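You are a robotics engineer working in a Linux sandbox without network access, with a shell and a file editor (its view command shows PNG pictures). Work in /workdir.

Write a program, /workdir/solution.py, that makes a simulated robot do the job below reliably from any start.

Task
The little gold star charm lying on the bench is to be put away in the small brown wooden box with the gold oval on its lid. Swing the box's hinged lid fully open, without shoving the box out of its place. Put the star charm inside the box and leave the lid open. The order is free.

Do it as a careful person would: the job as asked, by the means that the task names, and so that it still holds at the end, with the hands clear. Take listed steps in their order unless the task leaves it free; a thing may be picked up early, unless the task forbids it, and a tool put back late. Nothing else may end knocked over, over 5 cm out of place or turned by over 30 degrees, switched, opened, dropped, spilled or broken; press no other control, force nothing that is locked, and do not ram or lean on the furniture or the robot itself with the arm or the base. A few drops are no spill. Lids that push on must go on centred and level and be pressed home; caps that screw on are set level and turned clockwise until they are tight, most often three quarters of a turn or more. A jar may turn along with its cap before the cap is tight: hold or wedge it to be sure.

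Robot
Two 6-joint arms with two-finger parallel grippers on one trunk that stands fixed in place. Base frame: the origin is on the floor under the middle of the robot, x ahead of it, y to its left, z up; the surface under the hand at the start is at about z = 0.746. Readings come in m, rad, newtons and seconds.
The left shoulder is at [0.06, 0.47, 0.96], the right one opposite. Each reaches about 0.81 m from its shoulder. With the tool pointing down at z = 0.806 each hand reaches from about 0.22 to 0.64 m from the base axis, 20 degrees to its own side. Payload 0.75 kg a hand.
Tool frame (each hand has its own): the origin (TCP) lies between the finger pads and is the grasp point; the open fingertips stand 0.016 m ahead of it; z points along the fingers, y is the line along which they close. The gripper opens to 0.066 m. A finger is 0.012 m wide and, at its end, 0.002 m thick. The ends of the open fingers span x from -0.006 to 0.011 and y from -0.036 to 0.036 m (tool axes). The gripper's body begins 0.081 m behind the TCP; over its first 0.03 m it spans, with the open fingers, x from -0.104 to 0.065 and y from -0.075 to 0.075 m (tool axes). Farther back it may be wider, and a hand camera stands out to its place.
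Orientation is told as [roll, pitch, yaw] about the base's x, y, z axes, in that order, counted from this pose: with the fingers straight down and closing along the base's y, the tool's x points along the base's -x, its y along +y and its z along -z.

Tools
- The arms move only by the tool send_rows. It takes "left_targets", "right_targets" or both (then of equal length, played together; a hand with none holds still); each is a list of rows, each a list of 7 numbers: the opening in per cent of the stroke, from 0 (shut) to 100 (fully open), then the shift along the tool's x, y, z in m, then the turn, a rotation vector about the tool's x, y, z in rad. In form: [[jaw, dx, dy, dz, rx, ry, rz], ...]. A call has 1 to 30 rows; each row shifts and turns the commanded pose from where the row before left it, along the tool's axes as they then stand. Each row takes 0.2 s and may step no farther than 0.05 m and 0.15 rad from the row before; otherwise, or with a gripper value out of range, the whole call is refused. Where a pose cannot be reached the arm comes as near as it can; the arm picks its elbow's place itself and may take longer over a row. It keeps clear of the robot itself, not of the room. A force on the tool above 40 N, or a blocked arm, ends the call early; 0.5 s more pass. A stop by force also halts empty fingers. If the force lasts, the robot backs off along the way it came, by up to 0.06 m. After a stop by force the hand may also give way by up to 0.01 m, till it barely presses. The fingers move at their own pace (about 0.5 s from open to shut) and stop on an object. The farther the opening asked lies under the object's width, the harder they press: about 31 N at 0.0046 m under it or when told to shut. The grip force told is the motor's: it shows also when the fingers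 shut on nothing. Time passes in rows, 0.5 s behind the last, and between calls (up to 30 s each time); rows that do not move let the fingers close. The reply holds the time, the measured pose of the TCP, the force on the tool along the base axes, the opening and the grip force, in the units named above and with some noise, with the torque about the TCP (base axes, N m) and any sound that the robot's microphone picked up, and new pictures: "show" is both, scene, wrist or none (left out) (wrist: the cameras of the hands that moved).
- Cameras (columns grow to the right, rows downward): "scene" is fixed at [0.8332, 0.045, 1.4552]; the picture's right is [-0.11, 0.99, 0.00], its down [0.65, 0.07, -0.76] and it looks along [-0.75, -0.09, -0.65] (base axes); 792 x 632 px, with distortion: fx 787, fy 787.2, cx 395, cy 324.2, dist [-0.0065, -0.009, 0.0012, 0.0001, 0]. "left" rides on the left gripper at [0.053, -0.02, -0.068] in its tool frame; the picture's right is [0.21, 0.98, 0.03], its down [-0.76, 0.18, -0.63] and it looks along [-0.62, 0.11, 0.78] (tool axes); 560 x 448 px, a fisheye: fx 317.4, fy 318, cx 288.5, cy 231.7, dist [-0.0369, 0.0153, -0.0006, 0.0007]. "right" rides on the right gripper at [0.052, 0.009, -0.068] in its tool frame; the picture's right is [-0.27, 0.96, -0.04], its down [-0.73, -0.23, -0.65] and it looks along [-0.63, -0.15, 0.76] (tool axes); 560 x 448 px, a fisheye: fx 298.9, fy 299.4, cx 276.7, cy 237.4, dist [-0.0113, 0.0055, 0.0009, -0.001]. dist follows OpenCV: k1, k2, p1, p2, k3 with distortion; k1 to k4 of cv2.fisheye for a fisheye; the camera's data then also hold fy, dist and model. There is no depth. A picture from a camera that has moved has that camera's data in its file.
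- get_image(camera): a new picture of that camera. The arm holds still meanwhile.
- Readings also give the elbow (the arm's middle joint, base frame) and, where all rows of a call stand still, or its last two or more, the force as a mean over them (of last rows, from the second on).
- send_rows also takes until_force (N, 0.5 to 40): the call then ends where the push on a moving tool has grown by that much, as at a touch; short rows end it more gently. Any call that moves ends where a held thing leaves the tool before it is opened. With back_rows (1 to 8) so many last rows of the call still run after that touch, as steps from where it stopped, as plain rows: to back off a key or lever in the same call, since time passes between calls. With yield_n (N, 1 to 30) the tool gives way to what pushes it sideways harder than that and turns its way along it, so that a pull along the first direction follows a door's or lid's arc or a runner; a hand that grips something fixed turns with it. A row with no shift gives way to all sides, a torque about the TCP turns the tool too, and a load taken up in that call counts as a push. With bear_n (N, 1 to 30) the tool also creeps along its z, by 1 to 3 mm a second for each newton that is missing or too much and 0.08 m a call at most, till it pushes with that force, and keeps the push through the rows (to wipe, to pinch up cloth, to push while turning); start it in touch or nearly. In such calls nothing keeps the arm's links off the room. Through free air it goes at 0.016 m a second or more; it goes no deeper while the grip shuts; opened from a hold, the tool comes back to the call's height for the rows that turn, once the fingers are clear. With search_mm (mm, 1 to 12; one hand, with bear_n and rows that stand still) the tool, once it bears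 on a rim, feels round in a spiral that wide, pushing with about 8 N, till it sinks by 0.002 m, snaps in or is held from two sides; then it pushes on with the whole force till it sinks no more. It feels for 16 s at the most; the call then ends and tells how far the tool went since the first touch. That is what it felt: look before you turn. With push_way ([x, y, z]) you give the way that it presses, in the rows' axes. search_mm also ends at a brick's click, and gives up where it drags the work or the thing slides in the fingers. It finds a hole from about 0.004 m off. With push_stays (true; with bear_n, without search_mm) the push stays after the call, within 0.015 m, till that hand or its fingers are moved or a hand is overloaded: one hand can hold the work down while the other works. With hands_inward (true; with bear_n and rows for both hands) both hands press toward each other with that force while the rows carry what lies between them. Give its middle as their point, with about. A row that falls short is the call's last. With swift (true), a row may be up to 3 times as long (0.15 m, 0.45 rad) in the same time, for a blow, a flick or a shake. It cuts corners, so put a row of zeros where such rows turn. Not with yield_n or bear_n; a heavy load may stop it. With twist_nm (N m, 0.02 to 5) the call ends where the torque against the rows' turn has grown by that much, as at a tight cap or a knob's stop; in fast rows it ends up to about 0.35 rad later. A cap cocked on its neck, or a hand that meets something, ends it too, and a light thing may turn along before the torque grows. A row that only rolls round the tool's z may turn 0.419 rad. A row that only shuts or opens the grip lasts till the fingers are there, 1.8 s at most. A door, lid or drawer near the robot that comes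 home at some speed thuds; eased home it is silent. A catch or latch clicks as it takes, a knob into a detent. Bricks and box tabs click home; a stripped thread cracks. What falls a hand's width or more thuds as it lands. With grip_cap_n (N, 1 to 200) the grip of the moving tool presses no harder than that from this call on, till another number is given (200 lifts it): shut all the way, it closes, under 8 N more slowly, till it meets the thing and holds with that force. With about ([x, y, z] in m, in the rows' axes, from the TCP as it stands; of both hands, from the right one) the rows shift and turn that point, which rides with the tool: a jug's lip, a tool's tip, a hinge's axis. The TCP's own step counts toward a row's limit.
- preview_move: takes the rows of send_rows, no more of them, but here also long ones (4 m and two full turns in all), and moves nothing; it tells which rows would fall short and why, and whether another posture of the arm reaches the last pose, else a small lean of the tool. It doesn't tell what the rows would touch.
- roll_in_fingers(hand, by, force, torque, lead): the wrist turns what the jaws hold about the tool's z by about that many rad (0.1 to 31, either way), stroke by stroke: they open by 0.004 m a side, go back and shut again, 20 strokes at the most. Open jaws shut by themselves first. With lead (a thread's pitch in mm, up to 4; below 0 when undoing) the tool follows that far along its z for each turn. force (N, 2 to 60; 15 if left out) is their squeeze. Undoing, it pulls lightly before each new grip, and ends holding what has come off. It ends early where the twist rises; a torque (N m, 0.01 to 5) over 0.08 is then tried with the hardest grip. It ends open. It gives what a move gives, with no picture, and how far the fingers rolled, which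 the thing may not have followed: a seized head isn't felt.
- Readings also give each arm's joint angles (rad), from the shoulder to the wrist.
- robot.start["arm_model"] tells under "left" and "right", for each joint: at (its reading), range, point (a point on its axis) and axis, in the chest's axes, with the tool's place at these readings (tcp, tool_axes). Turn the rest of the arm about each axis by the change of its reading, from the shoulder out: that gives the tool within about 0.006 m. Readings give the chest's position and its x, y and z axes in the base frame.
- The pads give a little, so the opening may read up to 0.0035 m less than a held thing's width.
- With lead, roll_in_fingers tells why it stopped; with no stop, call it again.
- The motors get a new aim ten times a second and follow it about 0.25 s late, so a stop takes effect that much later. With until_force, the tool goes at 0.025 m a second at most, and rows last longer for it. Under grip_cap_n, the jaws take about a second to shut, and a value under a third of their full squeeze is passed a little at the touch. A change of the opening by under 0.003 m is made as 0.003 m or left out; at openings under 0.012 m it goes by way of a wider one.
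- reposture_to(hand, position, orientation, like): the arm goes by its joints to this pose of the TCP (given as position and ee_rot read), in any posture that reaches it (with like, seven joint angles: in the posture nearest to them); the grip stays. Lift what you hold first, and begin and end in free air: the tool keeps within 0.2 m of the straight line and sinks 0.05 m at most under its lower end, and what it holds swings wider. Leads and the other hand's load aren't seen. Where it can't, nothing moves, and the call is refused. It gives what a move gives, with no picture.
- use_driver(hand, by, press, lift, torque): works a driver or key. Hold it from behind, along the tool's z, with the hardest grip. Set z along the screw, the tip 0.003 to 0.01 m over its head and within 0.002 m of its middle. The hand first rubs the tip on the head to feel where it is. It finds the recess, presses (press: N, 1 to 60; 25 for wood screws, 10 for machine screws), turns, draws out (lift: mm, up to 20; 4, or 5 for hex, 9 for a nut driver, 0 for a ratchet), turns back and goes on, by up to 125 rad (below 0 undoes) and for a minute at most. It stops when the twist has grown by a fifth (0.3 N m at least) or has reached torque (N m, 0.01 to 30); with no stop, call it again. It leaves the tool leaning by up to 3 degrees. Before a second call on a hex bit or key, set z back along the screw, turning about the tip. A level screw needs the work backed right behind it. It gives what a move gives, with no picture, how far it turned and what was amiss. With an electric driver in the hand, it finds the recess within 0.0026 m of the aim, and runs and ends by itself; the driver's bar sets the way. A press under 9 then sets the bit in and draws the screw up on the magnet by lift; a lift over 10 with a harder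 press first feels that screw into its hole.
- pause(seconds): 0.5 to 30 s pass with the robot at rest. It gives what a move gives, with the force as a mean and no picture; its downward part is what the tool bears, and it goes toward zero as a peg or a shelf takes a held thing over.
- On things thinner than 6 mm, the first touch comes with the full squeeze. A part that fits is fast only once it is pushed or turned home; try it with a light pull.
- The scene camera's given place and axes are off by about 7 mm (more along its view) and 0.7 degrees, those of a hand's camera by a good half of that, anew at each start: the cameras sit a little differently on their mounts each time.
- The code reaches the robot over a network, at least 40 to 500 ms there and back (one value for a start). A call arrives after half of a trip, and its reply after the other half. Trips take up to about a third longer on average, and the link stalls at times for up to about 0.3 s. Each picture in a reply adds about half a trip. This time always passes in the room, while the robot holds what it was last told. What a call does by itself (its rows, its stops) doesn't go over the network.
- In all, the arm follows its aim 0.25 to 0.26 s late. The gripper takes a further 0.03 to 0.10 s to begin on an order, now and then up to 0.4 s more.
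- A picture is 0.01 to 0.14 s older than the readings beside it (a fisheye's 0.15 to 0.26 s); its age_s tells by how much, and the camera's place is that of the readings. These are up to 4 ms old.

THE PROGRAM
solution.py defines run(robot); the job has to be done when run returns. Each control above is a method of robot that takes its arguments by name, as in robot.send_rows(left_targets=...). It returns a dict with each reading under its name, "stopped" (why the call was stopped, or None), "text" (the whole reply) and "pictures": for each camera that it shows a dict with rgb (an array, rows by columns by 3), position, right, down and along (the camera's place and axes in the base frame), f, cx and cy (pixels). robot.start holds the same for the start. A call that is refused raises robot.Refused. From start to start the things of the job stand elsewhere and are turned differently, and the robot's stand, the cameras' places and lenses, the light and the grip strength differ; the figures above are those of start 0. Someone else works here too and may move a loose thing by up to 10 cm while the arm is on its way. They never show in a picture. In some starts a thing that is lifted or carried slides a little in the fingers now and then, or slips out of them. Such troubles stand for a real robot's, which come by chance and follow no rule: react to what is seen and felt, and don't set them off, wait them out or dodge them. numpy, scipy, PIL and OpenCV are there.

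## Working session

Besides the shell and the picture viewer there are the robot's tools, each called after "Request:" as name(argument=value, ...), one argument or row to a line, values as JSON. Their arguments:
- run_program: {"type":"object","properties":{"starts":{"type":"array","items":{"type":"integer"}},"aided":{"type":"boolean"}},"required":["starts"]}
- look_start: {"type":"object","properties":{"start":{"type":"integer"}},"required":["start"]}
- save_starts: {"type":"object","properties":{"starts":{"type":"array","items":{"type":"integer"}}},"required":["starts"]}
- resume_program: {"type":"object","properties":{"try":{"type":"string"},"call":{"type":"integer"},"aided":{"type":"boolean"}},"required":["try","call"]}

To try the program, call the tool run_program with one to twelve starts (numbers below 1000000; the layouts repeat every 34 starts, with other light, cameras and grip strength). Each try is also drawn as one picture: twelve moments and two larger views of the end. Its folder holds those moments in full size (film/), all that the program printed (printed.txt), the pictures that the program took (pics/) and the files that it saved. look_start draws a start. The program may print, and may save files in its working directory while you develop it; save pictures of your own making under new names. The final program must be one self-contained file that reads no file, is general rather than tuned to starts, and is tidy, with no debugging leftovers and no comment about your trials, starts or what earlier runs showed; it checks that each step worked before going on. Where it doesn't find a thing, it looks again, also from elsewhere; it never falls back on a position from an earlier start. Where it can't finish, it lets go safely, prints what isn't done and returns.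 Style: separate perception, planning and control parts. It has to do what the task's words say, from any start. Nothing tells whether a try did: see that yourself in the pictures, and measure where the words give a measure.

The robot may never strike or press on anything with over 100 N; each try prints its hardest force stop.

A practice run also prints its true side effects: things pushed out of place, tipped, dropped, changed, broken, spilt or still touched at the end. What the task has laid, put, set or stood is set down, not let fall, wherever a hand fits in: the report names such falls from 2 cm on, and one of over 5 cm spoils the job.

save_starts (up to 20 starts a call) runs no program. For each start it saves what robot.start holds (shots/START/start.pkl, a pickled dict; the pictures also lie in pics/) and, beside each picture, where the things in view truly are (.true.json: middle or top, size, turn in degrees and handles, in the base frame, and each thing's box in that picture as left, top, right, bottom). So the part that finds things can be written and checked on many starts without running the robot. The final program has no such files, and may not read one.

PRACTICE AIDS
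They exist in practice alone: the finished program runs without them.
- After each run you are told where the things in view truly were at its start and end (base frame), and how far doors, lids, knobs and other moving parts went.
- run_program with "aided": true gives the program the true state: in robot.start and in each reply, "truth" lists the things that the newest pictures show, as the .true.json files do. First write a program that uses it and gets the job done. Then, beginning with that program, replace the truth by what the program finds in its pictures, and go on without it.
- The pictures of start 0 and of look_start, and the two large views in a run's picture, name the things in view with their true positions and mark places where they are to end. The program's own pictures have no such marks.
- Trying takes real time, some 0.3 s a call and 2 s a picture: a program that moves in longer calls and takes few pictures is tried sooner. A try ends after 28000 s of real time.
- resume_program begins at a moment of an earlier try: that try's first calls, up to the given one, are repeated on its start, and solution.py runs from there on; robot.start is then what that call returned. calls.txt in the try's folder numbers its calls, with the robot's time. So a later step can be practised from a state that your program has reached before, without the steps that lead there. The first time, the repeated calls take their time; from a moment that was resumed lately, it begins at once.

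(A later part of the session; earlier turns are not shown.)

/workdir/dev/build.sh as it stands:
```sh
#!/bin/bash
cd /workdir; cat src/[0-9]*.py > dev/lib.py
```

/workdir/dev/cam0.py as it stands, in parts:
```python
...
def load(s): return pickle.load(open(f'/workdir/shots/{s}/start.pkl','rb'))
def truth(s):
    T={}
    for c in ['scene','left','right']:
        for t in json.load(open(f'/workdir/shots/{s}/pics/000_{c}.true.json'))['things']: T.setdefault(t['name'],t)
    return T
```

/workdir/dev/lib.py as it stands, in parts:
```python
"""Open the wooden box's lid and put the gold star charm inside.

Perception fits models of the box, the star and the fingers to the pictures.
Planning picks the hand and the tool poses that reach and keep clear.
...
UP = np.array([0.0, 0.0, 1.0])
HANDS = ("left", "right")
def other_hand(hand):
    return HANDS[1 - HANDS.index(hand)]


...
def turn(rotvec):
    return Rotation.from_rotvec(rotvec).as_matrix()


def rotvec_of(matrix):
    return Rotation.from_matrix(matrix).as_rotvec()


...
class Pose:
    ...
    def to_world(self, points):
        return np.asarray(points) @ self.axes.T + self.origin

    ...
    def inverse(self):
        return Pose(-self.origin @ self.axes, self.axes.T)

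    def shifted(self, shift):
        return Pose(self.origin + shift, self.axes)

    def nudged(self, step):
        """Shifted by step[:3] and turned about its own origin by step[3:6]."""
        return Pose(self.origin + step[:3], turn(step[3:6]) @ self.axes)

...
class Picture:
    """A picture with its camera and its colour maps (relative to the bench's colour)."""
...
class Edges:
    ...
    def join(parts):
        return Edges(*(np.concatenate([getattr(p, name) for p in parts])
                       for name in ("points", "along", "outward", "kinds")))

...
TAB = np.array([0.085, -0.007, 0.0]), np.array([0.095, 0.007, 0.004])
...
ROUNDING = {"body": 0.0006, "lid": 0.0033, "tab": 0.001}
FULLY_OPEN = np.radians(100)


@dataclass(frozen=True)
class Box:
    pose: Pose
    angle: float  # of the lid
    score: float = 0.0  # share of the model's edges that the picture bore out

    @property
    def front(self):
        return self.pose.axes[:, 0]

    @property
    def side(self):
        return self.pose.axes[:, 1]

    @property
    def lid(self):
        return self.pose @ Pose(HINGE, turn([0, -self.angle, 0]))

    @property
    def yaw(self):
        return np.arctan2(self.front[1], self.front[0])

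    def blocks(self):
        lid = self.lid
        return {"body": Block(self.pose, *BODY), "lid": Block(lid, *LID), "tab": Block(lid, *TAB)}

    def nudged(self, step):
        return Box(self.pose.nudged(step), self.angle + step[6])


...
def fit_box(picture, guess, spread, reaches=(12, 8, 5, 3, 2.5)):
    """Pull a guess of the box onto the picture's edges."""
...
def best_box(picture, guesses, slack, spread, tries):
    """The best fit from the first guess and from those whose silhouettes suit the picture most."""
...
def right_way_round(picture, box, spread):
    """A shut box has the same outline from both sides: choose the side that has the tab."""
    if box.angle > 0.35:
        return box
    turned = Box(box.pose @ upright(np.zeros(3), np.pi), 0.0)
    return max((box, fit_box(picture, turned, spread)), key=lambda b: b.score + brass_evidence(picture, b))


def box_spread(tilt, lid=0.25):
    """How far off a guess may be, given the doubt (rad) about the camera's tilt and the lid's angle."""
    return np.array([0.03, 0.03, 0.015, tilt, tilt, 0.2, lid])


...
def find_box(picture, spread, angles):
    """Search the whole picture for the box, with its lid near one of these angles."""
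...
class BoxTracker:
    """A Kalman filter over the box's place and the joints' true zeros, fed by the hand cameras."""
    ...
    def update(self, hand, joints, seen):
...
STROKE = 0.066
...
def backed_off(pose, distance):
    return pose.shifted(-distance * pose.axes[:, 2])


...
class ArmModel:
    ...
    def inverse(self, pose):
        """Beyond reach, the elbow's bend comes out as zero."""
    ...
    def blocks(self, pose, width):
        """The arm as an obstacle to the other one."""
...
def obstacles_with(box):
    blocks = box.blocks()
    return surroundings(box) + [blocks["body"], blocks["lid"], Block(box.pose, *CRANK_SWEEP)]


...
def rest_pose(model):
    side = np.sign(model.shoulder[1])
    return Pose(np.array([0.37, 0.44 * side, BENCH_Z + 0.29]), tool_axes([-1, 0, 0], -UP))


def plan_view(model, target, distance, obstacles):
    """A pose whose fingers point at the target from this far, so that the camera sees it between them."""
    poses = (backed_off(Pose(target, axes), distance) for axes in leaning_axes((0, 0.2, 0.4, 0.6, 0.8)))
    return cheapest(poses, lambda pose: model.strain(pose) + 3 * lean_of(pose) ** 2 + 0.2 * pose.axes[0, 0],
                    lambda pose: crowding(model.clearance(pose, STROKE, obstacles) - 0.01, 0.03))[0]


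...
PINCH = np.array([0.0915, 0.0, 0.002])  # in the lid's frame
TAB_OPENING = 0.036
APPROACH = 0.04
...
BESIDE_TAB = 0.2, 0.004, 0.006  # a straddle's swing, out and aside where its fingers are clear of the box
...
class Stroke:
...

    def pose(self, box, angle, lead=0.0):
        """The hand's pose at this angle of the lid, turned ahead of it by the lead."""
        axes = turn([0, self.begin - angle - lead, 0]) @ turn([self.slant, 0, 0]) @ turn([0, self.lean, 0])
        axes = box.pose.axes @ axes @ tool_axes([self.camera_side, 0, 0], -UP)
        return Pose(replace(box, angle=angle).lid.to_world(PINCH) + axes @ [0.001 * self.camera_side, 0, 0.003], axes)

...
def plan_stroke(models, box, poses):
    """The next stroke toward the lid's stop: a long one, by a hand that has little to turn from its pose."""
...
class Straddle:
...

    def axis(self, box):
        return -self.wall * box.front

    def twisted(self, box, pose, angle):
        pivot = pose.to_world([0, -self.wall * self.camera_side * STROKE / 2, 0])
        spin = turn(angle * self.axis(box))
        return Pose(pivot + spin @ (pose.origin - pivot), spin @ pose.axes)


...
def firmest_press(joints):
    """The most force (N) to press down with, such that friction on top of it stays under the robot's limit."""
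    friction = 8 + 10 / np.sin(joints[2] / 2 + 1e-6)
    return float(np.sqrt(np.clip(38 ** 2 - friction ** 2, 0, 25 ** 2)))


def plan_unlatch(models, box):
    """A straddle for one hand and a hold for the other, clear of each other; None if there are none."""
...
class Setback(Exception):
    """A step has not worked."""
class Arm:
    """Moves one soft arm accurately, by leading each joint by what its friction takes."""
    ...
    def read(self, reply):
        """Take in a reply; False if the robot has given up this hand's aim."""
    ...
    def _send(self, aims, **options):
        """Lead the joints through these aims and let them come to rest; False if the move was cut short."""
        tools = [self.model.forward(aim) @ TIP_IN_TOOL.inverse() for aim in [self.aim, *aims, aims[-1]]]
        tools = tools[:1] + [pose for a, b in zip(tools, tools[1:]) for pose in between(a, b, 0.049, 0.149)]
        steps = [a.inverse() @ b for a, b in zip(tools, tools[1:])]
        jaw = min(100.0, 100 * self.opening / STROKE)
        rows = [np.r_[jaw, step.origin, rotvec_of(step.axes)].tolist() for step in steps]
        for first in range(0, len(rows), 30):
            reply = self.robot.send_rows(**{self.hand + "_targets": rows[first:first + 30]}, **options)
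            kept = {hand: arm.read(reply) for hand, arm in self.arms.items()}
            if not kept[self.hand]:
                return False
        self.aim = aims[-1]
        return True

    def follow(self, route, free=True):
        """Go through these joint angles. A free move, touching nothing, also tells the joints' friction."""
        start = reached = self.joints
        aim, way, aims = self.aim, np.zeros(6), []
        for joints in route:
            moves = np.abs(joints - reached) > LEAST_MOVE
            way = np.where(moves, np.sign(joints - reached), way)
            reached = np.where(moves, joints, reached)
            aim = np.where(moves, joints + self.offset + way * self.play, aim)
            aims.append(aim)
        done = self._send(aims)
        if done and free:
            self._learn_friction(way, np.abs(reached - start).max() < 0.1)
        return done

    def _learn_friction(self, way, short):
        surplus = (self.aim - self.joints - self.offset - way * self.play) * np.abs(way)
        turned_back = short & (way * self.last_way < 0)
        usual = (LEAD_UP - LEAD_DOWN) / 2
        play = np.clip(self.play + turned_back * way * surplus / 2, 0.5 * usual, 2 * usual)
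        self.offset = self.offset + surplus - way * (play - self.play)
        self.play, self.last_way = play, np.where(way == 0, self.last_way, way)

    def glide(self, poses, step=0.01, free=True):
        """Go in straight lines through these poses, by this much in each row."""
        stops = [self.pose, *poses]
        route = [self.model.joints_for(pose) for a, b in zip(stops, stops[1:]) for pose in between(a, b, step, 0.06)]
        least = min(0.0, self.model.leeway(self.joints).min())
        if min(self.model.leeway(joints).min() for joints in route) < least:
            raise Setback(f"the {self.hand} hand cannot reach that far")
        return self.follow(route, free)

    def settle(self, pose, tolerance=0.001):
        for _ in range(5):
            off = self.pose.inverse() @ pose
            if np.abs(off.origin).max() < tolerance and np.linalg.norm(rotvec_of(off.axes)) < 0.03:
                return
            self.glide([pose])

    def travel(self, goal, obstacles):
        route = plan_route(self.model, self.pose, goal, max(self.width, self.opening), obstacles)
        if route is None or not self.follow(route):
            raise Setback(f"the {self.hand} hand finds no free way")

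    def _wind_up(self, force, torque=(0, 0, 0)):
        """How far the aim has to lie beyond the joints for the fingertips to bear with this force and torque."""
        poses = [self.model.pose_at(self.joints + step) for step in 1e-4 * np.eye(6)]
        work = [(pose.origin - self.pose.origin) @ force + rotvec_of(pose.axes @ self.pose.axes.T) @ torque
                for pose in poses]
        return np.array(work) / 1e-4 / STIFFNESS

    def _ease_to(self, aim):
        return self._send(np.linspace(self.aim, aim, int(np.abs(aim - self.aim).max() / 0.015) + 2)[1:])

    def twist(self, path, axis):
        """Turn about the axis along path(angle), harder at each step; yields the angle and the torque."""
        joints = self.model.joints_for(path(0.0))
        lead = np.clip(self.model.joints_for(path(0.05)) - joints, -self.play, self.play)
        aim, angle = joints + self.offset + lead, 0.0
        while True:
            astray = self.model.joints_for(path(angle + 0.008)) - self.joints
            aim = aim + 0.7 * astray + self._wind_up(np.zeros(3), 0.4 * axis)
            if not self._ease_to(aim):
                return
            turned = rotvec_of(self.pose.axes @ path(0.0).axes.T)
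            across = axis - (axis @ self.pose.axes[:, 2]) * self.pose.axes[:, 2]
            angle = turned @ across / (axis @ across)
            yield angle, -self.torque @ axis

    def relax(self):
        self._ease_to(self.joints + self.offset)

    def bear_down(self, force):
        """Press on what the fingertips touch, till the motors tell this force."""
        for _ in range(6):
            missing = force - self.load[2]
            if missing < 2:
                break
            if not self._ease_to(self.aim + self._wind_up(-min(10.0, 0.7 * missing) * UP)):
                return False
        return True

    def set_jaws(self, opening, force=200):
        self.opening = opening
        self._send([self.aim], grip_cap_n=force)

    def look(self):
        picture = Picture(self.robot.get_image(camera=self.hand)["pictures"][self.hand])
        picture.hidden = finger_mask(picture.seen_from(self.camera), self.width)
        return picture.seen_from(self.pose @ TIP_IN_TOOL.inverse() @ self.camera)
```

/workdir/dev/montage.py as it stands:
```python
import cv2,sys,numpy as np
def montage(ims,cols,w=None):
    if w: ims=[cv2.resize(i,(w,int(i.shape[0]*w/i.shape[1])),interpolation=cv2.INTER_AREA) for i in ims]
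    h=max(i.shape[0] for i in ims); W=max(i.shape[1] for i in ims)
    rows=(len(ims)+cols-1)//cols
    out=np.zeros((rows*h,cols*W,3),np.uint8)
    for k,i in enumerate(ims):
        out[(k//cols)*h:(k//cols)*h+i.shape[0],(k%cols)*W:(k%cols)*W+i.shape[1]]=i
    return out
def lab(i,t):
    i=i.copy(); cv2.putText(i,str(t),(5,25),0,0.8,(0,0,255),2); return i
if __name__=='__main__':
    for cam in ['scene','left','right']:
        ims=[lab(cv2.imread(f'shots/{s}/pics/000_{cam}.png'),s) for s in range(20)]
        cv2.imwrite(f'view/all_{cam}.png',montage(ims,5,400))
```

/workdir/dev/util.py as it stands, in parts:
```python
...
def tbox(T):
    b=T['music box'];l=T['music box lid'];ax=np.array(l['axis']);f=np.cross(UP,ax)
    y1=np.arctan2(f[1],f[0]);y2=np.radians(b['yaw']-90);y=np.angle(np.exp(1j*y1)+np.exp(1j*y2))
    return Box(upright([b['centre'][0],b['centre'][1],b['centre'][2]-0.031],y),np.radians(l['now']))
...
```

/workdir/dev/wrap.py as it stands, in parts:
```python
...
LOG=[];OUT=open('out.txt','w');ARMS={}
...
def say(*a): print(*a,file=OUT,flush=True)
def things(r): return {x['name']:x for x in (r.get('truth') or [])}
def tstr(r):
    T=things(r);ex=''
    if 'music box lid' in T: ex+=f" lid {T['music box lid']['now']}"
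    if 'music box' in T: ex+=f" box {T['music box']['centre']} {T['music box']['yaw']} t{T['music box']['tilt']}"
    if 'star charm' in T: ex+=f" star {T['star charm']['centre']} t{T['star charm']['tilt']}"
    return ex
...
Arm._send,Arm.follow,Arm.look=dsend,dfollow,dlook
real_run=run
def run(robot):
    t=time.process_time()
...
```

Request:
save_starts(
  starts=[340,341,342,343,344,345,346,347,348,349,350,351,352,353,354,355,356,357,358,359],
)

```text
shots/340: start.pkl, pics/000_scene.true.json, pics/000_right.true.json, pics/000_left.true.json
shots/341: start.pkl, pics/000_scene.true.json, pics/000_right.true.json, pics/000_left.true.json
shots/342: start.pkl, pics/000_scene.true.json, pics/000_right.true.json, pics/000_left.true.json
shots/343: start.pkl, pics/000_scene.true.json, pics/000_right.true.json, pics/000_left.true.json
shots/344: start.pkl, pics/000_scene.true.json, pics/000_right.true.json, pics/000_left.true.json
shots/345: start.pkl, pics/000_scene.true.json, pics/000_right.true.json, pics/000_left.true.json
shots/346: start.pkl, pics/000_scene.true.json, pics/000_right.true.json, pics/000_left.true.json
shots/347: start.pkl, pics/000_scene.true.json, pics/000_right.true.json, pics/000_left.true.json
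shots/348: start.pkl, pics/000_scene.true.json, pics/000_right.true.json, pics/000_left.true.json
shots/349: start.pkl, pics/000_scene.true.json, pics/000_right.true.json, pics/000_left.true.json
shots/350: start.pkl, pics/000_scene.true.json, pics/000_right.true.json, pics/000_left.true.json
shots/351: start.pkl, pics/000_scene.true.json, pics/000_right.true.json, pics/000_left.true.json
shots/352: start.pkl, pics/000_scene.true.json, pics/000_right.true.json, pics/000_left.true.json
shots/353: start.pkl, pics/000_scene.true.json, pics/000_right.true.json, pics/000_left.true.json
shots/354: start.pkl, pics/000_scene.true.json, pics/000_right.true.json, pics/000_left.true.json
shots/355: start.pkl, pics/000_scene.true.json, pics/000_right.true.json, pics/000_left.true.json
shots/356: start.pkl, pics/000_scene.true.json, pics/000_right.true.json, pics/000_left.true.json
shots/357: start.pkl, pics/000_scene.true.json, pics/000_right.true.json, pics/000_left.true.json
shots/358: start.pkl, pics/000_scene.true.json, pics/000_right.true.json, pics/000_left.true.json
shots/359: start.pkl, pics/000_scene.true.json, pics/000_right.true.json, pics/000_left.true.json
```

```bash
cd /workdir && cat dev/cam0.py | head -20; cat > dev/v.py <<'EOF'
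from util import *
for k in range(20):
    o=[]
    for s in (k,k+34,k+340):
        T=truth(s);b=T.get('music box');l=T.get('music box lid');c=T.get('music box crank',{});st=T.get('star charm',{})
        o.append(f"{b and b['centre']} {b and b['yaw']} {b and b['size']} L{l and l['now']} C{c.get('now')} S{st.get('centre')} {st.get('size')}".replace('0.','.').replace(', ',','))
    print(k,' | '.join(o).replace('[.12,.085,.062]','=').replace('[.025,.027,.006]','='))
EOF
python dev/v.py
```

```text
import numpy as np,cv2,pickle,json
from scipy.spatial.transform import Rotation as Rot
R0=np.diag([-1.,1,-1])
def pose(r,h):
    return np.array(r[h+'_position']),Rot.from_euler('xyz',r[h+'_ee_rot']).as_matrix()@R0
class Cam:
    def __init__(s,p):
        s.rgb=p['rgb'];s.t=np.array(p['position'],float);s.R=Rot.from_matrix(np.c_[p['right'],p['down'],p['along']]).as_matrix()
        s.f=np.array([p['f'],p.get('fy',p['f'])]);s.c=np.array([p['cx'],p['cy']]);s.d=np.array(p['dist']);s.fish=p['model']=='fisheye'
    def pix(s,P):
        if s.fish:
            r=np.hypot(P[...,0],P[...,1])+1e-12;th=np.arctan2(r,P[...,2]);t2=th*th;k=s.d
            xy=P[...,:2]*(th*(1+t2*(k[0]+t2*(k[1]+t2*(k[2]+t2*k[3]))))/r)[...,None]
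        else:
            x=P[...,0]/P[...,2];y=P[...,1]/P[...,2];r2=x*x+y*y;k1,k2,p1,p2,k3=s.d
            g=1+r2*(k1+r2*(k2+r2*k3));xy=np.stack([x*g+2*p1*x*y+p2*(r2+2*x*x),y*g+p1*(r2+2*y*y)+2*p2*x*y],-1)
        return xy*s.f+s.c
    def project(s,P): return s.pix((np.asarray(P)-s.t)@s.R)
def load(s): return pickle.load(open(f'/workdir/shots/{s}/start.pkl','rb'))
def truth(s):
0 [.282,.133,.777] 82.0 = L6.6 C.5 S[.416,-.213,.749] = | [.282,.133,.777] 82.0 = L6.6 C.5 S[.416,-.213,.749] = | [.282,.133,.777] 82.0 = L6.6 C.5 S[.416,-.213,.749] =
1 [.329,.004,.785] 98.0 = L-.0 C.5 S[.398,-.161,.757] = | [.329,.004,.785] 98.0 = L-.0 C.5 S[.398,-.161,.757] = | [.329,.004,.785] 98.0 = L-.0 C.5 S[.398,-.161,.757] =
2 [.349,-.004,.782] -38.0 = L-.0 C.5 S[.335,-.085,.754] = | [.349,-.004,.782] -38.0 = L-.0 C.5 S[.335,-.085,.754] = | [.349,-.004,.782] -38.0 = L-.0 C.5 S[.335,-.085,.754] =
3 [.303,.152,.785] 179.0 = L-.0 C.5 S[.348,-.269,.757] = | [.303,.152,.785] 179.0 = L-.0 C.5 S[.348,-.269,.757] = | [.303,.152,.785] 179.0 = L-.0 C.5 S[.348,-.269,.757] =
4 [.34,-.028,.779] 82.0 = L12.0 C.5 S[.276,-.157,.751] = | [.34,-.028,.779] 82.0 = L12.0 C.5 S[.276,-.157,.751] = | [.34,-.028,.779] 82.0 = L12.0 C.5 S[.276,-.157,.751] =
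5 [.362,.135,.776] -3.0 = L18.2 C.5 S[.292,-.004,.748] = | [.362,.135,.776] -3.0 = L18.2 C.5 S[.292,-.004,.748] = | [.362,.135,.776] -3.0 = L18.2 C.5 S[.292,-.004,.748] =
6 [.317,.182,.778] 45.0 = L-.0 C.5 S[.424,-.153,.75] = | [.317,.182,.778] 45.0 = L-.0 C.5 S[.424,-.153,.75] = | [.317,.182,.778] 45.0 = L-.0 C.5 S[.424,-.153,.75] =
7 [.373,.197,.778] 24.0 = L13.1 C.5 S[.419,-.145,.75] = | [.373,.197,.778] 24.0 = L13.1 C.5 S[.418,-.145,.75] = | [.373,.197,.778] 24.0 = L13.1 C.5 S[.418,-.145,.75] =
8 [.382,.212,.783] 1.0 = L9.1 C.5 S[.368,-.005,.755] = | [.382,.212,.783] 1.0 = L9.1 C.5 S[.368,-.005,.755] = | [.382,.212,.783] 1.0 = L9.1 C.5 S[.368,-.005,.755] =
9 [.299,.078,.786] -104.0 = L7.4 C.5 S[.324,-.109,.758] = | [.299,.078,.786] -104.0 = L7.4 C.5 S[.324,-.109,.758] = | [.299,.078,.786] -104.0 = L7.4 C.5 S[.324,-.109,.758] =
10 [.368,.142,.785] -67.0 = L-.0 C.5 S[.377,-.09,.757] = | [.368,.142,.785] -67.0 = L-.0 C.5 S[.377,-.089,.757] = | [.368,.142,.785] -67.0 = L-.0 CNone S[.377,-.09,.757] =
11 [.303,-.062,.779] 153.0 = L17.3 C.5 S[.234,-.204,.751] = | [.303,-.062,.779] 153.0 = L17.3 C.5 S[.234,-.204,.751] = | [.303,-.062,.779] 153.0 = L17.3 C.5 S[.235,-.204,.751] =
12 [.372,.126,.774] -164.0 = L9.8 C.5 S[.314,-.077,.746] = | [.372,.126,.774] -164.0 = L9.8 C.5 S[.314,-.077,.746] = | [.372,.126,.774] -164.0 = L9.8 C.5 S[.314,-.077,.746] =
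13 [.387,-.029,.78] 52.0 = L6.8 C.5 S[.265,-.168,.752] = | [.387,-.029,.78] 52.0 = L6.8 C.5 S[.265,-.168,.752] = | [.387,-.029,.78] 52.0 = L6.8 C.5 S[.265,-.168,.752] =
14 [.422,.0,.774] 134.0 = L-.0 C.5 S[.314,-.091,.746] = | [.422,.0,.774] 134.0 = L-.0 C.5 S[.314,-.091,.746] = | [.422,.0,.774] 134.0 = L-.0 C.5 S[.314,-.091,.746] =
15 [.402,-.022,.79] 7.0 = L-.0 C.5 S[.338,-.234,.762] = | [.402,-.022,.79] 7.0 = L-.0 C.5 S[.338,-.234,.762] = | [.402,-.022,.79] 7.0 = L-.0 C.5 S[.338,-.234,.762] =
16 [.391,.1,.781] -121.0 = L9.2 C.5 S[.467,-.082,.753] = | [.391,.1,.781] -121.0 = L9.2 C.5 S[.467,-.082,.753] = | [.391,.1,.781] -121.0 = L9.2 C.5 S[.467,-.082,.753] =
17 [.311,.096,.779] 52.0 = L-.0 C.5 S[.322,-.056,.751] = | [.311,.096,.779] 52.0 = L-.0 C.5 S[.322,-.056,.751] = | [.311,.096,.779] 52.0 = L-.0 C.5 S[.322,-.056,.751] =
18 [.3,.012,.786] 91.0 = L9.3 C.5 S[.303,-.126,.758] = | [.3,.012,.786] 91.0 = L9.3 C.5 S[.303,-.126,.758] = | [.3,.012,.786] 91.0 = L9.3 C.5 S[.303,-.126,.758] =
19 [.307,.155,.783] -166.0 = L-.0 C.5 S[.266,.054,.755] = | [.307,.155,.783] -166.0 = L-.0 C.5 S[.266,.054,.755] = | [.307,.155,.783] -166.0 = L-.0 C.5 S[.266,.054,.755] =
```

```bash
cd /workdir && python - <<'EOF'
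import re
p='src/30_arm.py';s=open(p).read()
s=s.replace('''        """Lead the joints through these aims and let them come to rest; False if the move was cut short."""''','''        """Lead the joints through these aims and let them come to rest."""''')
s=s.replace('''            if not kept[self.hand]:
                return False
        self.aim = aims[-1]
        return True
''','''            if not kept[self.hand]:
                raise Setback(f"the {self.hand} hand was stopped: {reply['stopped'] or 'out of reach'}")
        self.aim = aims[-1]
''')
s=s.replace('''        done = self._send(aims)
        if done and free:
            self._learn_friction(way, np.abs(reached - start).max() < 0.1)
        return done
''','''        self._send(aims)
        if free:
            self._learn_friction(way, np.abs(reached - start).max() < 0.1)
''')
s=s.replace("        return self.follow(route, free)\n","        self.follow(route, free)\n")
s=s.replace('''        if route is None or not self.follow(route):
            raise Setback(f"the {self.hand} hand finds no free way")
''','''        if route is None:
            raise Setback(f"the {self.hand} hand finds no free way")
        self.follow(route)
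''')
s=s.replace("        return self._send(np.linspace(","        self._send(np.linspace(")
s=s.replace('''            if not self._ease_to(aim):
                return
''','''            self._ease_to(aim)
''')
s=s.replace('''            if not self._ease_to(self.aim + self._wind_up(-min(10.0, 0.7 * missing) * UP)):
                return False
        return True
''','''            self._ease_to(self.aim + self._wind_up(-min(10.0, 0.7 * missing) * UP))
''')
open(p,'w').write(s)

p='src/12_box.py';s=open(p).read()
s=s.replace('''    @property
    def yaw(self):''','''    @property
    def tab(self):
        return self.lid.to_world((TAB[0] + TAB[1]) / 2)

    @property
    def yaw(self):''')
s=s.rstrip('\n')+'''


def refind_box(picture, box, spread):
    """Look for the box where it last was, else in the whole picture."""
    guesses = [box.nudged(np.array([0, 0, rise, 0, 0, yaw, 0])) for yaw in (0, -0.08, 0.08) for rise in (0, -0.012, 0.012)]
    seen = best_box(picture, guesses, 0.05, spread, 4)
    if seen.score < CLEAR_SCORE:
        seen = find_box(picture, spread, [box.angle])
    return seen if seen and seen.score >= CLEAR_SCORE else None


'''
s=s.replace("FULLY_OPEN = np.radians(100)\n","FULLY_OPEN = np.radians(100)\nCLEAR_SCORE = 0.5\n")
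open(p,'w').write(s)

p='src/21_plan.py';s=open(p).read()
s=s.replace('''    def pose(self, box, angle, lead=0.0):
        """The hand's pose at this angle of the lid, turned ahead of it by the lead."""
        axes = turn([0, self.begin - angle - lead, 0])''','''    def pose(self, box, angle):
        """The hand's pose at this angle of the lid."""
        axes = turn([0, self.begin - angle, 0])''')
open(p,'w').write(s)
EOF
cat > src/40_job.py <<'EOF'
LATCHED_BELOW = np.radians(4.5)
OPEN_FROM = np.radians(97)


class Job:
    """The steps of the job; each raises a Setback where its check fails."""

    def __init__(self, robot):
        self.robot, self.arms = robot, {}
        for hand in HANDS:
            self.arms[hand] = Arm(robot, hand, self.arms)
        self.models = {hand: arm.model for hand, arm in self.arms.items()}
        self.tracker = BoxTracker(self.models, find_box(Picture(robot.start["pictures"]["scene"]), box_spread(0.01), (0.03, 0.25)))
        self.unlatched = False

    @property
    def box(self):
        return self.tracker.box

    # ---- getting about

    def obstacles(self, arm):
        return obstacles_with(self.box) + self.arms[other_hand(arm.hand)].blocks()

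    def travel(self, arm, goal, opening=None):
        arm.opening = arm.opening if opening is None else opening
        arm.travel(goal, self.obstacles(arm))

    def park(self, hand):
        arm = self.arms[hand]
        if np.linalg.norm(arm.pose.origin - rest_pose(arm.model).origin) > 0.05:
            self.travel(arm, rest_pose(arm.model))

    # ---- looking

    def sight_box(self, arm, lid_doubt=0.02, either_way=False):
        picture = arm.look()
        spread = box_spread(0.012 if arm.hand in self.tracker.calibrated else 0.07, lid_doubt)
        seen = refind_box(picture, self.box, spread)
        if seen is None:
            raise Setback("the box is not in sight")
        self.tracker.update(arm.hand, arm.joints, right_way_round(picture, seen, spread) if either_way else seen)

    def survey_box(self, hand):
        arm = self.arms[hand]
        self.park(other_hand(hand))
        self.travel(arm, plan_view(arm.model, self.box.pose.to_world([0, 0, 0.07]), 0.11, self.obstacles(arm)), STROKE)
        self.sight_box(arm, 0.04, either_way=True)

    def home_in(self, arm, goal_of, distances, opening, lid_doubt=0.02):
        """Go to goal_of(distance) for each distance in turn, with a look at the box before each further step."""
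        before = self.box
        self.travel(arm, goal_of(distances[0]), opening)
        for distance in distances[1:]:
            self.sight_box(arm, lid_doubt)
            if np.linalg.norm(self.box.tab - before.tab) > 0.02:
                raise Setback("the box has moved")
            arm.settle(goal_of(distance), 0.001 if distance == distances[-1] else 0.002)

    # ---- the lid

    def open_lid(self):
        if self.box.angle < LATCHED_BELOW and not self.unlatched:
            self.unlatch()
        for _ in range(7):
            if self.box.angle > OPEN_FROM:
                return
            self.swing_lid()
        raise Setback("the lid does not open fully")

    def unlatch(self):
        """One hand holds the box down while the other lifts the lid out of its catch."""
        for hand in set(HANDS) - self.tracker.calibrated:
            self.survey_box(hand)
        self.tracker.box = replace(self.box, angle=0.0)
        plan = plan_unlatch(self.models, self.box)
        if plan is None:
            raise Setback("the hands cannot both reach the box")
        straddle, hold = plan
        twister, holder = self.arms[straddle.hand], self.arms[hold.hand]
        self.park(twister.hand)
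        self.home_in(holder, lambda up: hold.pose(self.box).shifted(up * UP), (0.05, 0.012, 0.008), 0, 0.003)
        self.home_in(twister, lambda up: straddle.pose(self.box, *BESIDE_TAB, up), (0.065, 0.036, 0.032), STROKE, 0.003)
        twister.glide([straddle.pose(self.box, *BESIDE_TAB)], 0.005)
        self.sight_box(twister, 0.003)
        twister.settle(straddle.pose(self.box, *BESIDE_TAB))
        shut_height = self.tab_height(twister)
        try:
            twister.glide(straddle.way_in(self.box), 0.002)
            twister.set_jaws(STROKE - 0.01, GENTLE_GRIP)
            if twister.width < STROKE - 0.007:
                raise Setback("the fingers have missed the tab")
            self.sight_box(twister, 0.003)
            holder.settle(hold.pose(self.box).shifted(0.004 * UP))
            holder.glide([hold.pose(self.box).shifted(-0.003 * UP)], 0.002, free=False)
            holder.bear_down(firmest_press(holder.joints))
            self.twist_lid_up(twister, straddle)
        finally:
            twister.set_jaws(STROKE)
            twister.relax()
            holder.relax()
            holder.glide([holder.pose.shifted(0.03 * UP)], 0.005, free=False)
            for pose in straddle.way_out(self.box, twister.pose):
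                twister.glide([pose], 0.003)
        rise = self.tab_height(twister) - shut_height
        twister.glide([twister.pose.shifted(0.06 * UP)])
        if rise < 0.002:
            raise Setback("the lid's catch has not let go")
        self.tracker.box = replace(self.box, angle=rise / PINCH[0])
        self.unlatched = True

    def tab_height(self, arm):
        return fit_box(arm.look(), self.box, box_spread(0.005, 0.04)).tab[2]

    def twist_lid_up(self, arm, straddle):
        arm.set_jaws(STROKE - 0.01)
        box, grip, height = self.box, arm.pose, self.tab_height(arm)
        turning = arm.twist(lambda angle: straddle.twisted(box, grip, angle), straddle.axis(box))
        for angle, torque in itertools.islice(turning, 25):
            if torque > MOST_TORQUE or angle > MOST_TWIST or (angle > 0.03 and self.tab_height(arm) > height + 0.0038):
                return

    def swing_lid(self):
        """Pinch the tab and carry the lid along its arc for one stroke."""
        stroke = plan_stroke(self.models, self.box, {hand: arm.pose for hand, arm in self.arms.items()})
        if stroke is None:
            raise Setback("no hand reaches the lid's tab")
        arm = self.arms[stroke.hand]
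        if arm.hand not in self.tracker.calibrated:
            self.survey_box(arm.hand)
        self.park(other_hand(arm.hand))
        self.home_in(arm, lambda back: backed_off(stroke.pose(self.box, self.box.angle), back), (APPROACH, 0.016, 0.012), TAB_OPENING)
        box = self.box
        try:
            arm.glide([stroke.pose(box, box.angle)], 0.004, free=False)
            arm.set_jaws(0, GENTLE_GRIP)
            if arm.width < 0.012:
                raise Setback("the fingers have missed the tab")
            grip = stroke.pose(box, box.angle).inverse() @ arm.pose
            arm.glide([stroke.pose(box, angle) @ grip for angle in np.arange(stroke.end, box.angle, -0.05)[::-1]])
            self.tracker.box = replace(box, angle=stroke.end)
        finally:
            arm.set_jaws(TAB_OPENING)
            arm.glide([backed_off(arm.pose, APPROACH)])
        self.sight_box(arm, 0.1)


GENTLE_GRIP = 8
MOST_TORQUE, MOST_TWIST = 2.6, 0.16
EOF
python - <<'EOF'
p='/workdir/src/21_plan.py';s=open(p).read()
s=s.replace('''    def axis(self, box):
        return -self.wall''','''    def way_in(self, box):
        """From beside the tab: the one finger comes to lean on the wall, then the other swings in."""
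        swing = BESIDE_TAB[0]
        return [self.pose(box, swing, aside=0.002)] + [self.pose(box, share * swing, aside=0.002 * share - 0.003)
                                                       for share in np.linspace(1, 0, 6)]

    def way_out(self, box, pose):
        """From the twisted grip: back to the first tilt, then straight off the box's front."""
        level_again = self.twisted(box, pose, rotvec_of(self.pose(box).axes @ pose.axes.T) @ self.axis(box))
        return [level_again.shifted(0.002 * UP), level_again.shifted(0.003 * UP + 0.017 * box.front)]

    def axis(self, box):
        return -self.wall''')
open(p,'w').write(s)
p='/workdir/dev/wrap.py';s=open(p).read()
s=s.replace("real_run=run\n",'''_u=BoxTracker.update
def dupd(s,hand,joints,b):
    box=s.box;_u(s,hand,joints,b)
    say('   sight',len(LOG),hand,round(b.score,2),(b.pose.origin-box.pose.origin)*1e3,np.degrees(rotvec_of(b.pose.axes@box.pose.axes.T)),'lid',np.degrees(b.angle).round(1),'box',s.box.pose.origin*1e3,np.degrees(s.box.yaw).round(1),tstr(LOG[-1]['r']))
    LOG[-1]['box']=(b.pose.origin,b.pose.axes,b.angle)
BoxTracker.update=dupd
def spy_on(owner,name,show):
    f=owner[name] if isinstance(owner,dict) else getattr(owner,name)
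    def g(*a,**k):
        t=time.process_time();v=f(*a,**k);t=time.process_time()-t
        say('   k',name,len(LOG),show(v,*a),f'cpu{t:.0f}' if t>1.5 else '');return v
    owner.__setitem__(name,g) if isinstance(owner,dict) else setattr(owner,name,g)
spy_on(Job,'tab_height',lambda v,j,a:f"{v*1e3:.1f} w {a.width*1e3:.1f} tq {a.torque@j.box.front:.1f} Fz {a.load[2]:.0f} {tstr(LOG[-1]['r'])}")
spy_on(globals(),'plan_stroke',lambda v,*a:v)
spy_on(globals(),'plan_unlatch',lambda v,*a:v and v[0])
_si=Setback.__init__
def dsi(s,*a): _si(s,*a);say('   !! Setback',len(LOG),*a)
Setback.__init__=dsi
real_run=run
''')
open(p,'w').write(s)
EOF
cat > dev/e13.py <<'EOF'

def run(robot):
    J=Job(robot)
    for h in HANDS: J.park(h)
    J.survey_box('left' if J.box.pose.origin[1]>0 else 'right')
    J.open_lid()
    for h in HANDS: J.survey_box(h)
    for h in HANDS: J.park(h)
    robot.get_image(camera='scene')
    T=things(LOG[-1]['r'])
    if 'star charm' in T:
        a=J.arms['right'];c=np.array(T['star charm']['centre'])
        for d in (0.12,0.04):
            v=plan_view(a.model,c,d,J.obstacles(a))
            if v: J.travel(a,v,0.04);a.look()
        J.park('right')
EOF
bash dev/build.sh; cat dev/lib.py dev/e13.py dev/wrap.py > solution.py; python -c "import ast;ast.parse(open('/workdir/solution.py').read())"
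```

```text
(no output)
```

Request:
run_program(
  starts=[3,1,0],
  aided=true,
)

```text
start 3: the program ran to its end; ended at 172 s after 91 calls; force stops 0; side effects: none; picture: runs/025_start3/film.png
truly, at the start (base frame, m): music box lid middle [0.303, 0.152, 0.822], turned to -0.0 degrees (shut 0.0, open 100.0); star charm middle [0.348, -0.269, 0.757], turned 166.0 degrees; music box middle [0.303, 0.152, 0.785], turned 179.0 degrees; music box crank middle [0.287, 0.214, 0.784], turned to 0.5 degrees (shut 0.0, open 360.0); brush washer key middle [0.46, -0.222, 0.782], slid to -0.0 (shut 0.0, open 0.002); nail drill switch middle [0.454, 0.29, 0.784], slid to 0.0 (shut 0.0, open 0.008); nail drill middle [0.456, 0.287, 0.767], turned -52.0 degrees; nail polish cap middle [0.554, 0.239, 0.809], turned -56.0 degrees; brush washer mat middle [0.528, -0.227, 0.788], turned to -0.0 degrees (shut 0.0, open 360.0); brush washer middle [0.514, -0.226, 0.793], turned -94.0 degrees; gel brush middle [0.579, 0.373, 0.834], turned -94.0 degrees; make-up brush middle [0.537, -0.097, 0.764], turned -4.0 degrees; make-up brush middle [0.54, -0.056, 0.764], turned 9.0 degrees; make-up brush middle [0.535, -0.127, 0.764], turned -4.0 degrees; bangle middle [0.545, 0.033, 0.763], turned -85.0 degrees; nail drill bit middle [0.511, 0.218, 0.765], turned to 0.0 degrees (shut 0.0, open 360.0)
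truly, at the end (base frame, m): music box lid middle [0.301, 0.097, 0.86], turned to 99.0 degrees (shut 0.0, open 100.0); star charm middle [0.348, -0.269, 0.757], turned 166.0 degrees; music box middle [0.298, 0.15, 0.785], turned -177.0 degrees; water jug middle [0.501, -0.374, 0.817], turned -114.0 degrees; bag sealer arm middle [0.351, -0.608, 0.821], turned to -0.0 degrees (shut 0.0, open 18.0); gel brush middle [0.579, 0.373, 0.834], turned -94.0 degrees; nail drill switch middle [0.454, 0.29, 0.784], slid to 0.0 (shut 0.0, open 0.008); tin of wax middle [0.547, -0.454, 0.771], turned -94.0 degrees; nail drill middle [0.456, 0.287, 0.767], turned -52.0 degrees; tin of wax middle [0.542, -0.529, 0.771], turned -94.0 degrees; gel brush pot middle [0.58, 0.386, 0.797], turned -94.0 degrees; emery board middle [0.533, 0.486, 0.756], turned 79.0 degrees; loose nail tip middle [0.526, 0.36, 0.757], turned -74.0 degrees; packing board middle [0.273, -0.6, 0.766], turned -94.0 degrees; bag sealer middle [0.35, -0.626, 0.78], turned -94.0 degrees; brush washer key middle [0.46, -0.222, 0.782], slid to -0.0 (shut 0.0, open 0.002)
truly, parts that move: music box lid turns from 0 (shut) to 100 (open) degrees: -0 at the start, -0 to 99 on the way, 99 at the end; music box crank turns from 0 (shut) to 360 (open) degrees: 0.5 at the start, 0.5 to 1.1 on the way, 1.1 at the end; brush washer key slides from 0 (shut) to 2 (open) mm: -0 at the start, -0 to -0 on the way, -0 at the end; nail drill switch slides from 0 (shut) to 8 (open) mm: 0 at the start, 0 to 0 on the way, 0 at the end; brush washer mat turns from 0 (shut) to 360 (open) degrees: -0 at the start, -0 to -0 on the way, -0 at the end; nail drill bit turns from 0 (shut) to 360 (open) degrees: 0 at the start, 0 to 0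 on the way, 0 at the end; bag sealer arm turns from 0 (shut) to 18 (open) degrees: -0 at the start, -0 to -0 on the way, -0 at the end; music box swan turns from 0 (shut) to 360 (open) degrees: 0.2 at the start, 0.2 to 0.2 on the way, 0.2 at the end

start 1: the program ran to its end; ended at 100 s after 69 calls; force stops 1, the hardest at 40 N; side effects: the hand isn't clear of music box lid; picture: runs/025_start1/film.png
truly, at the start (base frame, m): music box lid middle [0.329, 0.004, 0.822], turned to -0.0 degrees (shut 0.0, open 100.0); star charm middle [0.398, -0.161, 0.757], turned 63.0 degrees; music box middle [0.329, 0.004, 0.785], turned 98.0 degrees; music box crank middle [0.388, 0.03, 0.784], turned to 0.5 degrees (shut 0.0, open 360.0); nail drill bit middle [0.364, 0.264, 0.766], turned to 0.0 degrees (shut 0.0, open 360.0); ring middle [0.463, 0.177, 0.761], turned -68.0 degrees; bangle middle [0.5, 0.131, 0.763], turned -68.0 degrees; ring dish middle [0.494, 0.147, 0.76], turned -68.0 degrees; ring middle [0.497, 0.191, 0.762], turned -68.0 degrees; felt cleaning pad middle [0.505, 0.252, 0.768]; nail drill switch middle [0.384, 0.354, 0.784], slid to 0.0 (shut 0.0, open 0.008); make-up brush middle [0.51, 0.031, 0.764], turned 4.0 degrees; nail drill middle [0.383, 0.35, 0.767], turned -102.0 degrees; make-up brush middle [0.513, 0.002, 0.764], turned 4.0 degrees; nail polish cap middle [0.523, 0.341, 0.809], turned -64.0 degrees; brush washer key middle [0.477, -0.147, 0.782], slid to -0.0 (shut 0.0, open 0.002)
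truly, at the end (base frame, m): music box lid middle [0.329, 0.001, 0.822], turned to -0.0 degrees (shut 0.0, open 100.0); star charm middle [0.398, -0.161, 0.757], turned 63.0 degrees; music box middle [0.328, 0.001, 0.785], turned 99.0 degrees; music box crank middle [0.387, 0.028, 0.784], turned to 1.1 degrees (shut 0.0, open 360.0); make-up brush middle [0.51, 0.031, 0.764], turned 4.0 degrees; bangle middle [0.5, 0.131, 0.763], turned -68.0 degrees; make-up brush middle [0.513, 0.002, 0.764], turned 4.0 degrees; ring dish middle [0.494, 0.147, 0.76], turned -68.0 degrees; ring middle [0.463, 0.177, 0.761], turned -68.0 degrees; make-up brush middle [0.52, -0.041, 0.764], turned 8.0 degrees; ring middle [0.497, 0.191, 0.762], turned -68.0 degrees; brush washer key middle [0.477, -0.147, 0.782], slid to -0.0 (shut 0.0, open 0.002); brush washer middle [0.529, -0.132, 0.793], turned -74.0 degrees; brush washer mat middle [0.543, -0.128, 0.788], turned to -0.0 degrees (shut 0.0, open 360.0); nail drill bit middle [0.364, 0.264, 0.766], turned to 0.0 degrees (shut 0.0, open 360.0); ultrasonic cleaner key middle [0.627, 0.015, 0.788], slid to -0.0 (shut 0.0, open 0.002)
truly, parts that move: music box lid turns from 0 (shut) to 100 (open) degrees: -0 at the start, -0 to 0.1 on the way, -0 at the end; music box crank turns from 0 (shut) to 360 (open) degrees: 0.5 at the start, 0.5 to 1.1 on the way, 1.1 at the end; nail drill bit turns from 0 (shut) to 360 (open) degrees: 0 at the start, 0 to 0 on the way, 0 at the end; nail drill switch slides from 0 (shut) to 8 (open) mm: 0 at the start, 0 to 0 on the way, 0 at the end; brush washer key slides from 0 (shut) to 2 (open) mm: -0 at the start, -0 to -0 on the way, -0 at the end; bag sealer arm turns from 0 (shut) to 18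 (open) degrees: -0 at the start, -0 to -0 on the way, -0 at the end; brush washer mat turns from 0 (shut) to 360 (open) degrees: -0 at the start, -0 to -0 on the way, -0 at the end; ultrasonic cleaner key slides from 0 (shut) to 2 (open) mm: -0 at the start, -0 to -0 on the way, -0 at the end
EXC

start 0: the program ran to its end; ended at 16 s after 4 calls; force stops 0; side effects: none; picture: runs/025_start0/film.png
truly, at the start (base frame, m): music box lid middle [0.282, 0.133, 0.819], turned to 6.6 degrees (shut 0.0, open 100.0); star charm middle [0.416, -0.213, 0.749], turned -110.0 degrees; music box middle [0.282, 0.133, 0.777], turned 82.0 degrees; music box crank middle [0.346, 0.141, 0.776], turned to 0.5 degrees (shut 0.0, open 360.0); brush washer key middle [0.499, -0.234, 0.774], slid to -0.0 (shut 0.0, open 0.002); bangle middle [0.55, 0.029, 0.755], turned -101.0 degrees; ring dish middle [0.553, 0.047, 0.752], turned -101.0 degrees; nail drill switch middle [0.52, 0.268, 0.776], slid to 0.0 (shut 0.0, open 0.008); ring middle [0.545, 0.092, 0.753], turned -101.0 degrees; make-up brush middle [0.572, -0.076, 0.756], turned -2.0 degrees; make-up brush middle [0.571, -0.106, 0.756], turned -2.0 degrees; brush washer mat middle [0.567, -0.236, 0.78], turned to -0.0 degrees (shut 0.0, open 360.0); brush washer middle [0.553, -0.235, 0.785], turned -92.0 degrees; make-up brush middle [0.57, -0.136, 0.756], turned -2.0 degrees; nail drill middle [0.522, 0.265, 0.759], turned -62.0 degrees; ring middle [0.58, 0.085, 0.754], turned -101.0 degrees
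truly, at the end (base frame, m): 
truly, parts that move: music box lid turns from 0 (shut) to 100 (open) degrees: 6.6 at the start, 6.6 to 6.6 on the way, 6.6 at the end; music box crank turns from 0 (shut) to 360 (open) degrees: 0.5 at the start, 0.5 to 0.5 on the way, 0.5 at the end; brush washer key slides from 0 (shut) to 2 (open) mm: -0 at the start, -0 to -0 on the way, -0 at the end; nail drill switch slides from 0 (shut) to 8 (open) mm: 0 at the start, 0 to 0 on the way, 0 at the end; brush washer mat turns from 0 (shut) to 360 (open) degrees: -0 at the start, -0 to -0 on the way, -0 at the end
EXC
```

```bash
cd /workdir && cat > dev/k.sh <<'EOF'
for d in "$@"; do echo == $d; cat $d/out.txt | sed "${STAR:-s/ star.*//}" | grep -e ' k ' -e '!!' -e "${PAT:-sight}" -e Error -e ^cpu| sed -E 's/np.float64//g; s/([0-9]\.[0-9]{3})[0-9]+/\1/g; s/ +/ /g; s/\. / /g; s/\[ /[/g; s/\.?\s?\]/]/g; s/, /,/g; s/camera_side/cs/; s/hand=//; s/([ ,[])0\./\1./g' | cut -c1-150; done
EOF
bash dev/k.sh runs/025_start3 runs/025_start1; cat runs/025_start0/out.txt | cut -c1-150
```

```text
== runs/025_start3
 sight 4 left .93 [11.9 5.7 8.7] [-1.6 -0.4 -1.8] lid .3 box [299.8 152 751.4] 88.2 lid -0.0 box [.303,.152,.785] 179.0 t0
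 sight 7 right .91 [-3.3 11.4 5.9] [2.2 1.3 -1.3] lid .2 box [300.3 152.6 751.8] 88.0 lid -0.0 box [.303,.152,.785] 179.0 t0
 k plan_unlatch 7 Straddle('left',cs=-1,wall=-1) 
 sight 9 right .86 [-0.6 -1.3 -0.2] [-0 .3 .1] lid .0 box [300.4 151.9 752.4] 88.4 lid -0.0 box [.303,.152,.785] 179.0 t0
 sight 12 right .85 [-0.2 -0.5 -0.7] [0 .3 -0] lid .0 box [300.8 151.6 752.2] 88.5 lid -0.0 box [.303,.152,.785] 179.0 t0
 sight 15 left .89 [-5.4 1.6 -3] [-0.1 0 -0.7] lid .0 box [297.5 152.1 750.9] 88.5 lid -0.0 box [.303,.152,.785] 179.0 t0
 sight 17 left .87 [-0.8 -0.6 .2] [-0.2 .1 -0.2] lid .0 box [297 151.8 750.9] 88.3 lid -0.0 box [.303,.152,.785] 179.0 t0
 sight 20 left .78 [-1.1 -0.2 -0.4] [0 .1 -0] lid .0 box [296.1 151.6 750.8] 88.3 lid -0.0 box [.303,.152,.785] 179.0 t0
 k tab_height 22 817.7 w 66.0 tq .3 Fz 5 lid -0.0 box [.303,.152,.785] 179.0 t0
 sight 25 left .84 [-1.8 -4.3 1] [-0.2 -0.1 2.3] lid .0 box [293.5 148.6 751.3] 90.0 lid .0 box [.301,.148,.785] -178.0 t0
 k tab_height 37 817.0 w 64.8 tq .2 Fz -2 lid -0.0 box [.301,.148,.785] -179.0 t0
 k tab_height 43 818.7 w 65.2 tq -1.0 Fz 1 lid 1.3 box [.301,.149,.785] -179.0 t0
 k tab_height 45 820.3 w 65.1 tq -0.9 Fz 2 lid 2.3 box [.301,.149,.785] -179.0 t0
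 k tab_height 47 820.9 w 65.2 tq -1.3 Fz 1 lid 2.7 box [.301,.149,.785] -179.0 t0
 k tab_height 54 820.6 w 66.0 tq .3 Fz -7 lid 2.6 box [.299,.15,.785] -178.0 t0
 k plan_stroke 55 Stroke('left',cs=1,slant=0,lean=(0.325),begin=(0.031),end=(0.893)) 
 sight 59 left .86 [-0.7 .3 -1.2] [.4 -0.1 1.5] lid 3.3 box [294.3 147.1 751.4] 91.1 lid 2.6 box [.299,.15,.785] -178.0 t0
 sight 61 left .85 [.3 -0.5 -0.5] [.1 -0.1 .4] lid 4.0 box [294.3 146.5 751.2] 91.4 lid 2.6 box [.299,.15,.785] -178.0 t0
 sight 68 left .87 [2 1.5 1.6] [.2 -0.1 .9] lid 49.8 box [296.1 146.6 749.9] 92.1 lid 48.9 box [.299,.15,.785] -177.0 t0
 k plan_stroke 68 Stroke('left',cs=1,slant=0,lean=(0.575),begin=(0.868),end=(1.755)) 
 sight 70 left .87 [-1.4 1.3 -0.9] [.1 .1 -0] lid 49.8 box [295.9 147 749.9] 92.1 lid 48.9 box [.299,.15,.785] -177.0 t0
 sight 72 left .88 [-0.6 .2 .1] [.2 -0.1 .1] lid 49.7 box [295.3 146.8 750.1] 92.2 lid 48.9 box [.299,.15,.785] -177.0 t0
 sight 79 left .9 [1 .3 -0.8] [.3 -0.1 .2] lid 99.3 box [295.6 146.6 750.4] 92.3 lid 99.0 box [.298,.15,.785] -177.0 t0
 sight 81 left .87 [.9 1.1 1.4] [.1 .2 -0.3] lid 99.5 box [296.1 148 751.1] 92.1 lid 99.0 box [.298,.15,.785] -177.0 t0
 sight 84 right .9 [-1 4.2 -0.1] [.4 .1 -0.3] lid 99.3 box [296.6 149.6 750.9] 91.9 lid 99.0 box [.298,.15,.785] -177.0 t0
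cpu 8.6
== runs/025_start1
 sight 4 left .91 [18.2 -19.5 9.8] [-1.8 -2 -0] lid -0.3 box [319.7 .4 752.8] 8.8 lid -0.0 box [.329,.004,.785] 98.0 t0
 sight 7 right .92 [-11.4 10.2 3.8] [3.3 6.4 -3.7] lid .3 box [327.1 2.4 754.6] 9.4 lid -0.0 box [.329,.004,.785] 98.0 t0
 k plan_unlatch 7 Straddle('left',cs=-1,wall=1) 
 sight 10 right .87 [-5.3 -0.7 -0.5] [.3 .6 .4] lid -0.0 box [322.5 .7 757.2] 8.9 lid -0.0 box [.329,.004,.785] 98.0 t0
 sight 12 right .88 [-0.1 1 -0.2] [.2 .6 -0.1] lid -0.1 box [323 1.7 757.5] 8.9 lid -0.0 box [.329,.004,.785] 98.0 t0
 sight 17 left .85 [-4.6 -0.7 -6] [0 .1 .1] lid -0.1 box [319.6 2.4 757.4] 9.1 lid -0.0 box [.329,.004,.785] 98.0 t0
 sight 19 left .8 [-0.2 -0.4 -0.2] [-0.1 .1 -0.2] lid -0.1 box [319.6 2 757.2] 9.0 lid -0.0 box [.329,.004,.785] 98.0 t0
 sight 26 left .81 [-0.1 -0.2 .5] [-0 .1 -0.2] lid -0.1 box [319.7 1.9 757.4] 8.8 lid -0.0 box [.329,.004,.785] 98.0 t0
 k tab_height 27 823.2 w 66.0 tq .3 Fz 6 lid -0.0 box [.329,.004,.785] 98.0 t0
 sight 30 left .83 [-0.3 -0.9 -0.1] [.2 .4 0] lid -0.1 box [320.2 .6 757.5] 8.9 lid .0 box [.329,.004,.785] 98.0 t0
 k tab_height 39 823.0 w 64.6 tq -0.1 Fz 1 lid -0.0 box [.329,.004,.785] 98.0 t0
 k tab_height 46 823.5 w 65.0 tq .9 Fz -10 lid .1 box [.329,.004,.786] 98.0 t0
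 k tab_height 48 823.5 w 65.2 tq 1.4 Fz -11 lid .1 box [.329,.004,.786] 98.0 t0
 k tab_height 50 824.4 w 65.3 tq 1.4 Fz -10 lid .1 box [.329,.004,.786] 98.0 t1
 k tab_height 52 825.1 w 65.4 tq 1.5 Fz -12 lid .1 box [.328,.004,.786] 99.0 t1
 k tab_height 54 825.1 w 65.4 tq 1.5 Fz -11 lid .1 box [.328,.004,.786] 99.0 t1
 k tab_height 56 825.1 w 65.6 tq 1.0 Fz -12 lid .1 box [.328,.004,.786] 99.0 t1
 k tab_height 58 824.8 w 65.8 tq 1.4 Fz -11 lid .1 box [.329,.004,.786] 99.0 t1
 k tab_height 60 824.9 w 66.0 tq 1.7 Fz -11 lid .1 box [.329,.004,.786] 99.0 t1
 k tab_height 62 824.9 w 66.0 tq 1.7 Fz -12 lid .1 box [.329,.004,.786] 99.0 t1
 !! 63 stopped in row 2 (left hand): the force on the tool passed its limit at 40 N (the readings are from after the stop); the commanded pose is now 
 !! Setback 63 the left hand was stopped: stopped in row 2 (left hand): the force on the tool passed its limit at 40 N (the readings are from after th
cpu 5.2
1 l travel<travel<park at [ 368.7  440.5 1041.9] miss [-1.3  0.5  1.9] w 66.0 F [14. -2.  7.]  lid 6.6 box [0.282, 0.133, 0.777] 82.0 t0 star [0.416, 
2 r travel<travel<park at [ 369.2 -440.9 1040. ] miss [-0.8 -0.9  0. ] w 66.0 F [14.  2.  6.] 
3 l travel<travel<survey_box at [287.6 130.9 922.1] miss [-3.2 -1.5 -4.3] w 66.0 F [-7. 12. -1.] 
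   !! Setback 4 the box is not in sight
Traceback (most recent call last):
  File "solution.py", line 1313, in run
    try: real_run(Spy(robot))
         ~~~~~~~~^^^^^^^^^^^^
  File "solution.py", line 1241, in run
    J.survey_box('left' if J.box.pose.origin[1]>0 else 'right')
    ~~~~~~~~~~~~^^^^^^^^^^^^^^^^^^^^^^^^^^^^^^^^^^^^^^^^^^^^^^^
  File "solution.py", line 1135, in survey_box
    self.sight_box(arm, 0.04, either_way=True)
    ~~~~~~~~~~~~~~^^^^^^^^^^^^^^^^^^^^^^^^^^^^
  File "solution.py", line 1128, in sight_box
    raise Setback("the box is not in sight")
<run_path>.Setback: the box is not in sight

cpu 2.0
```

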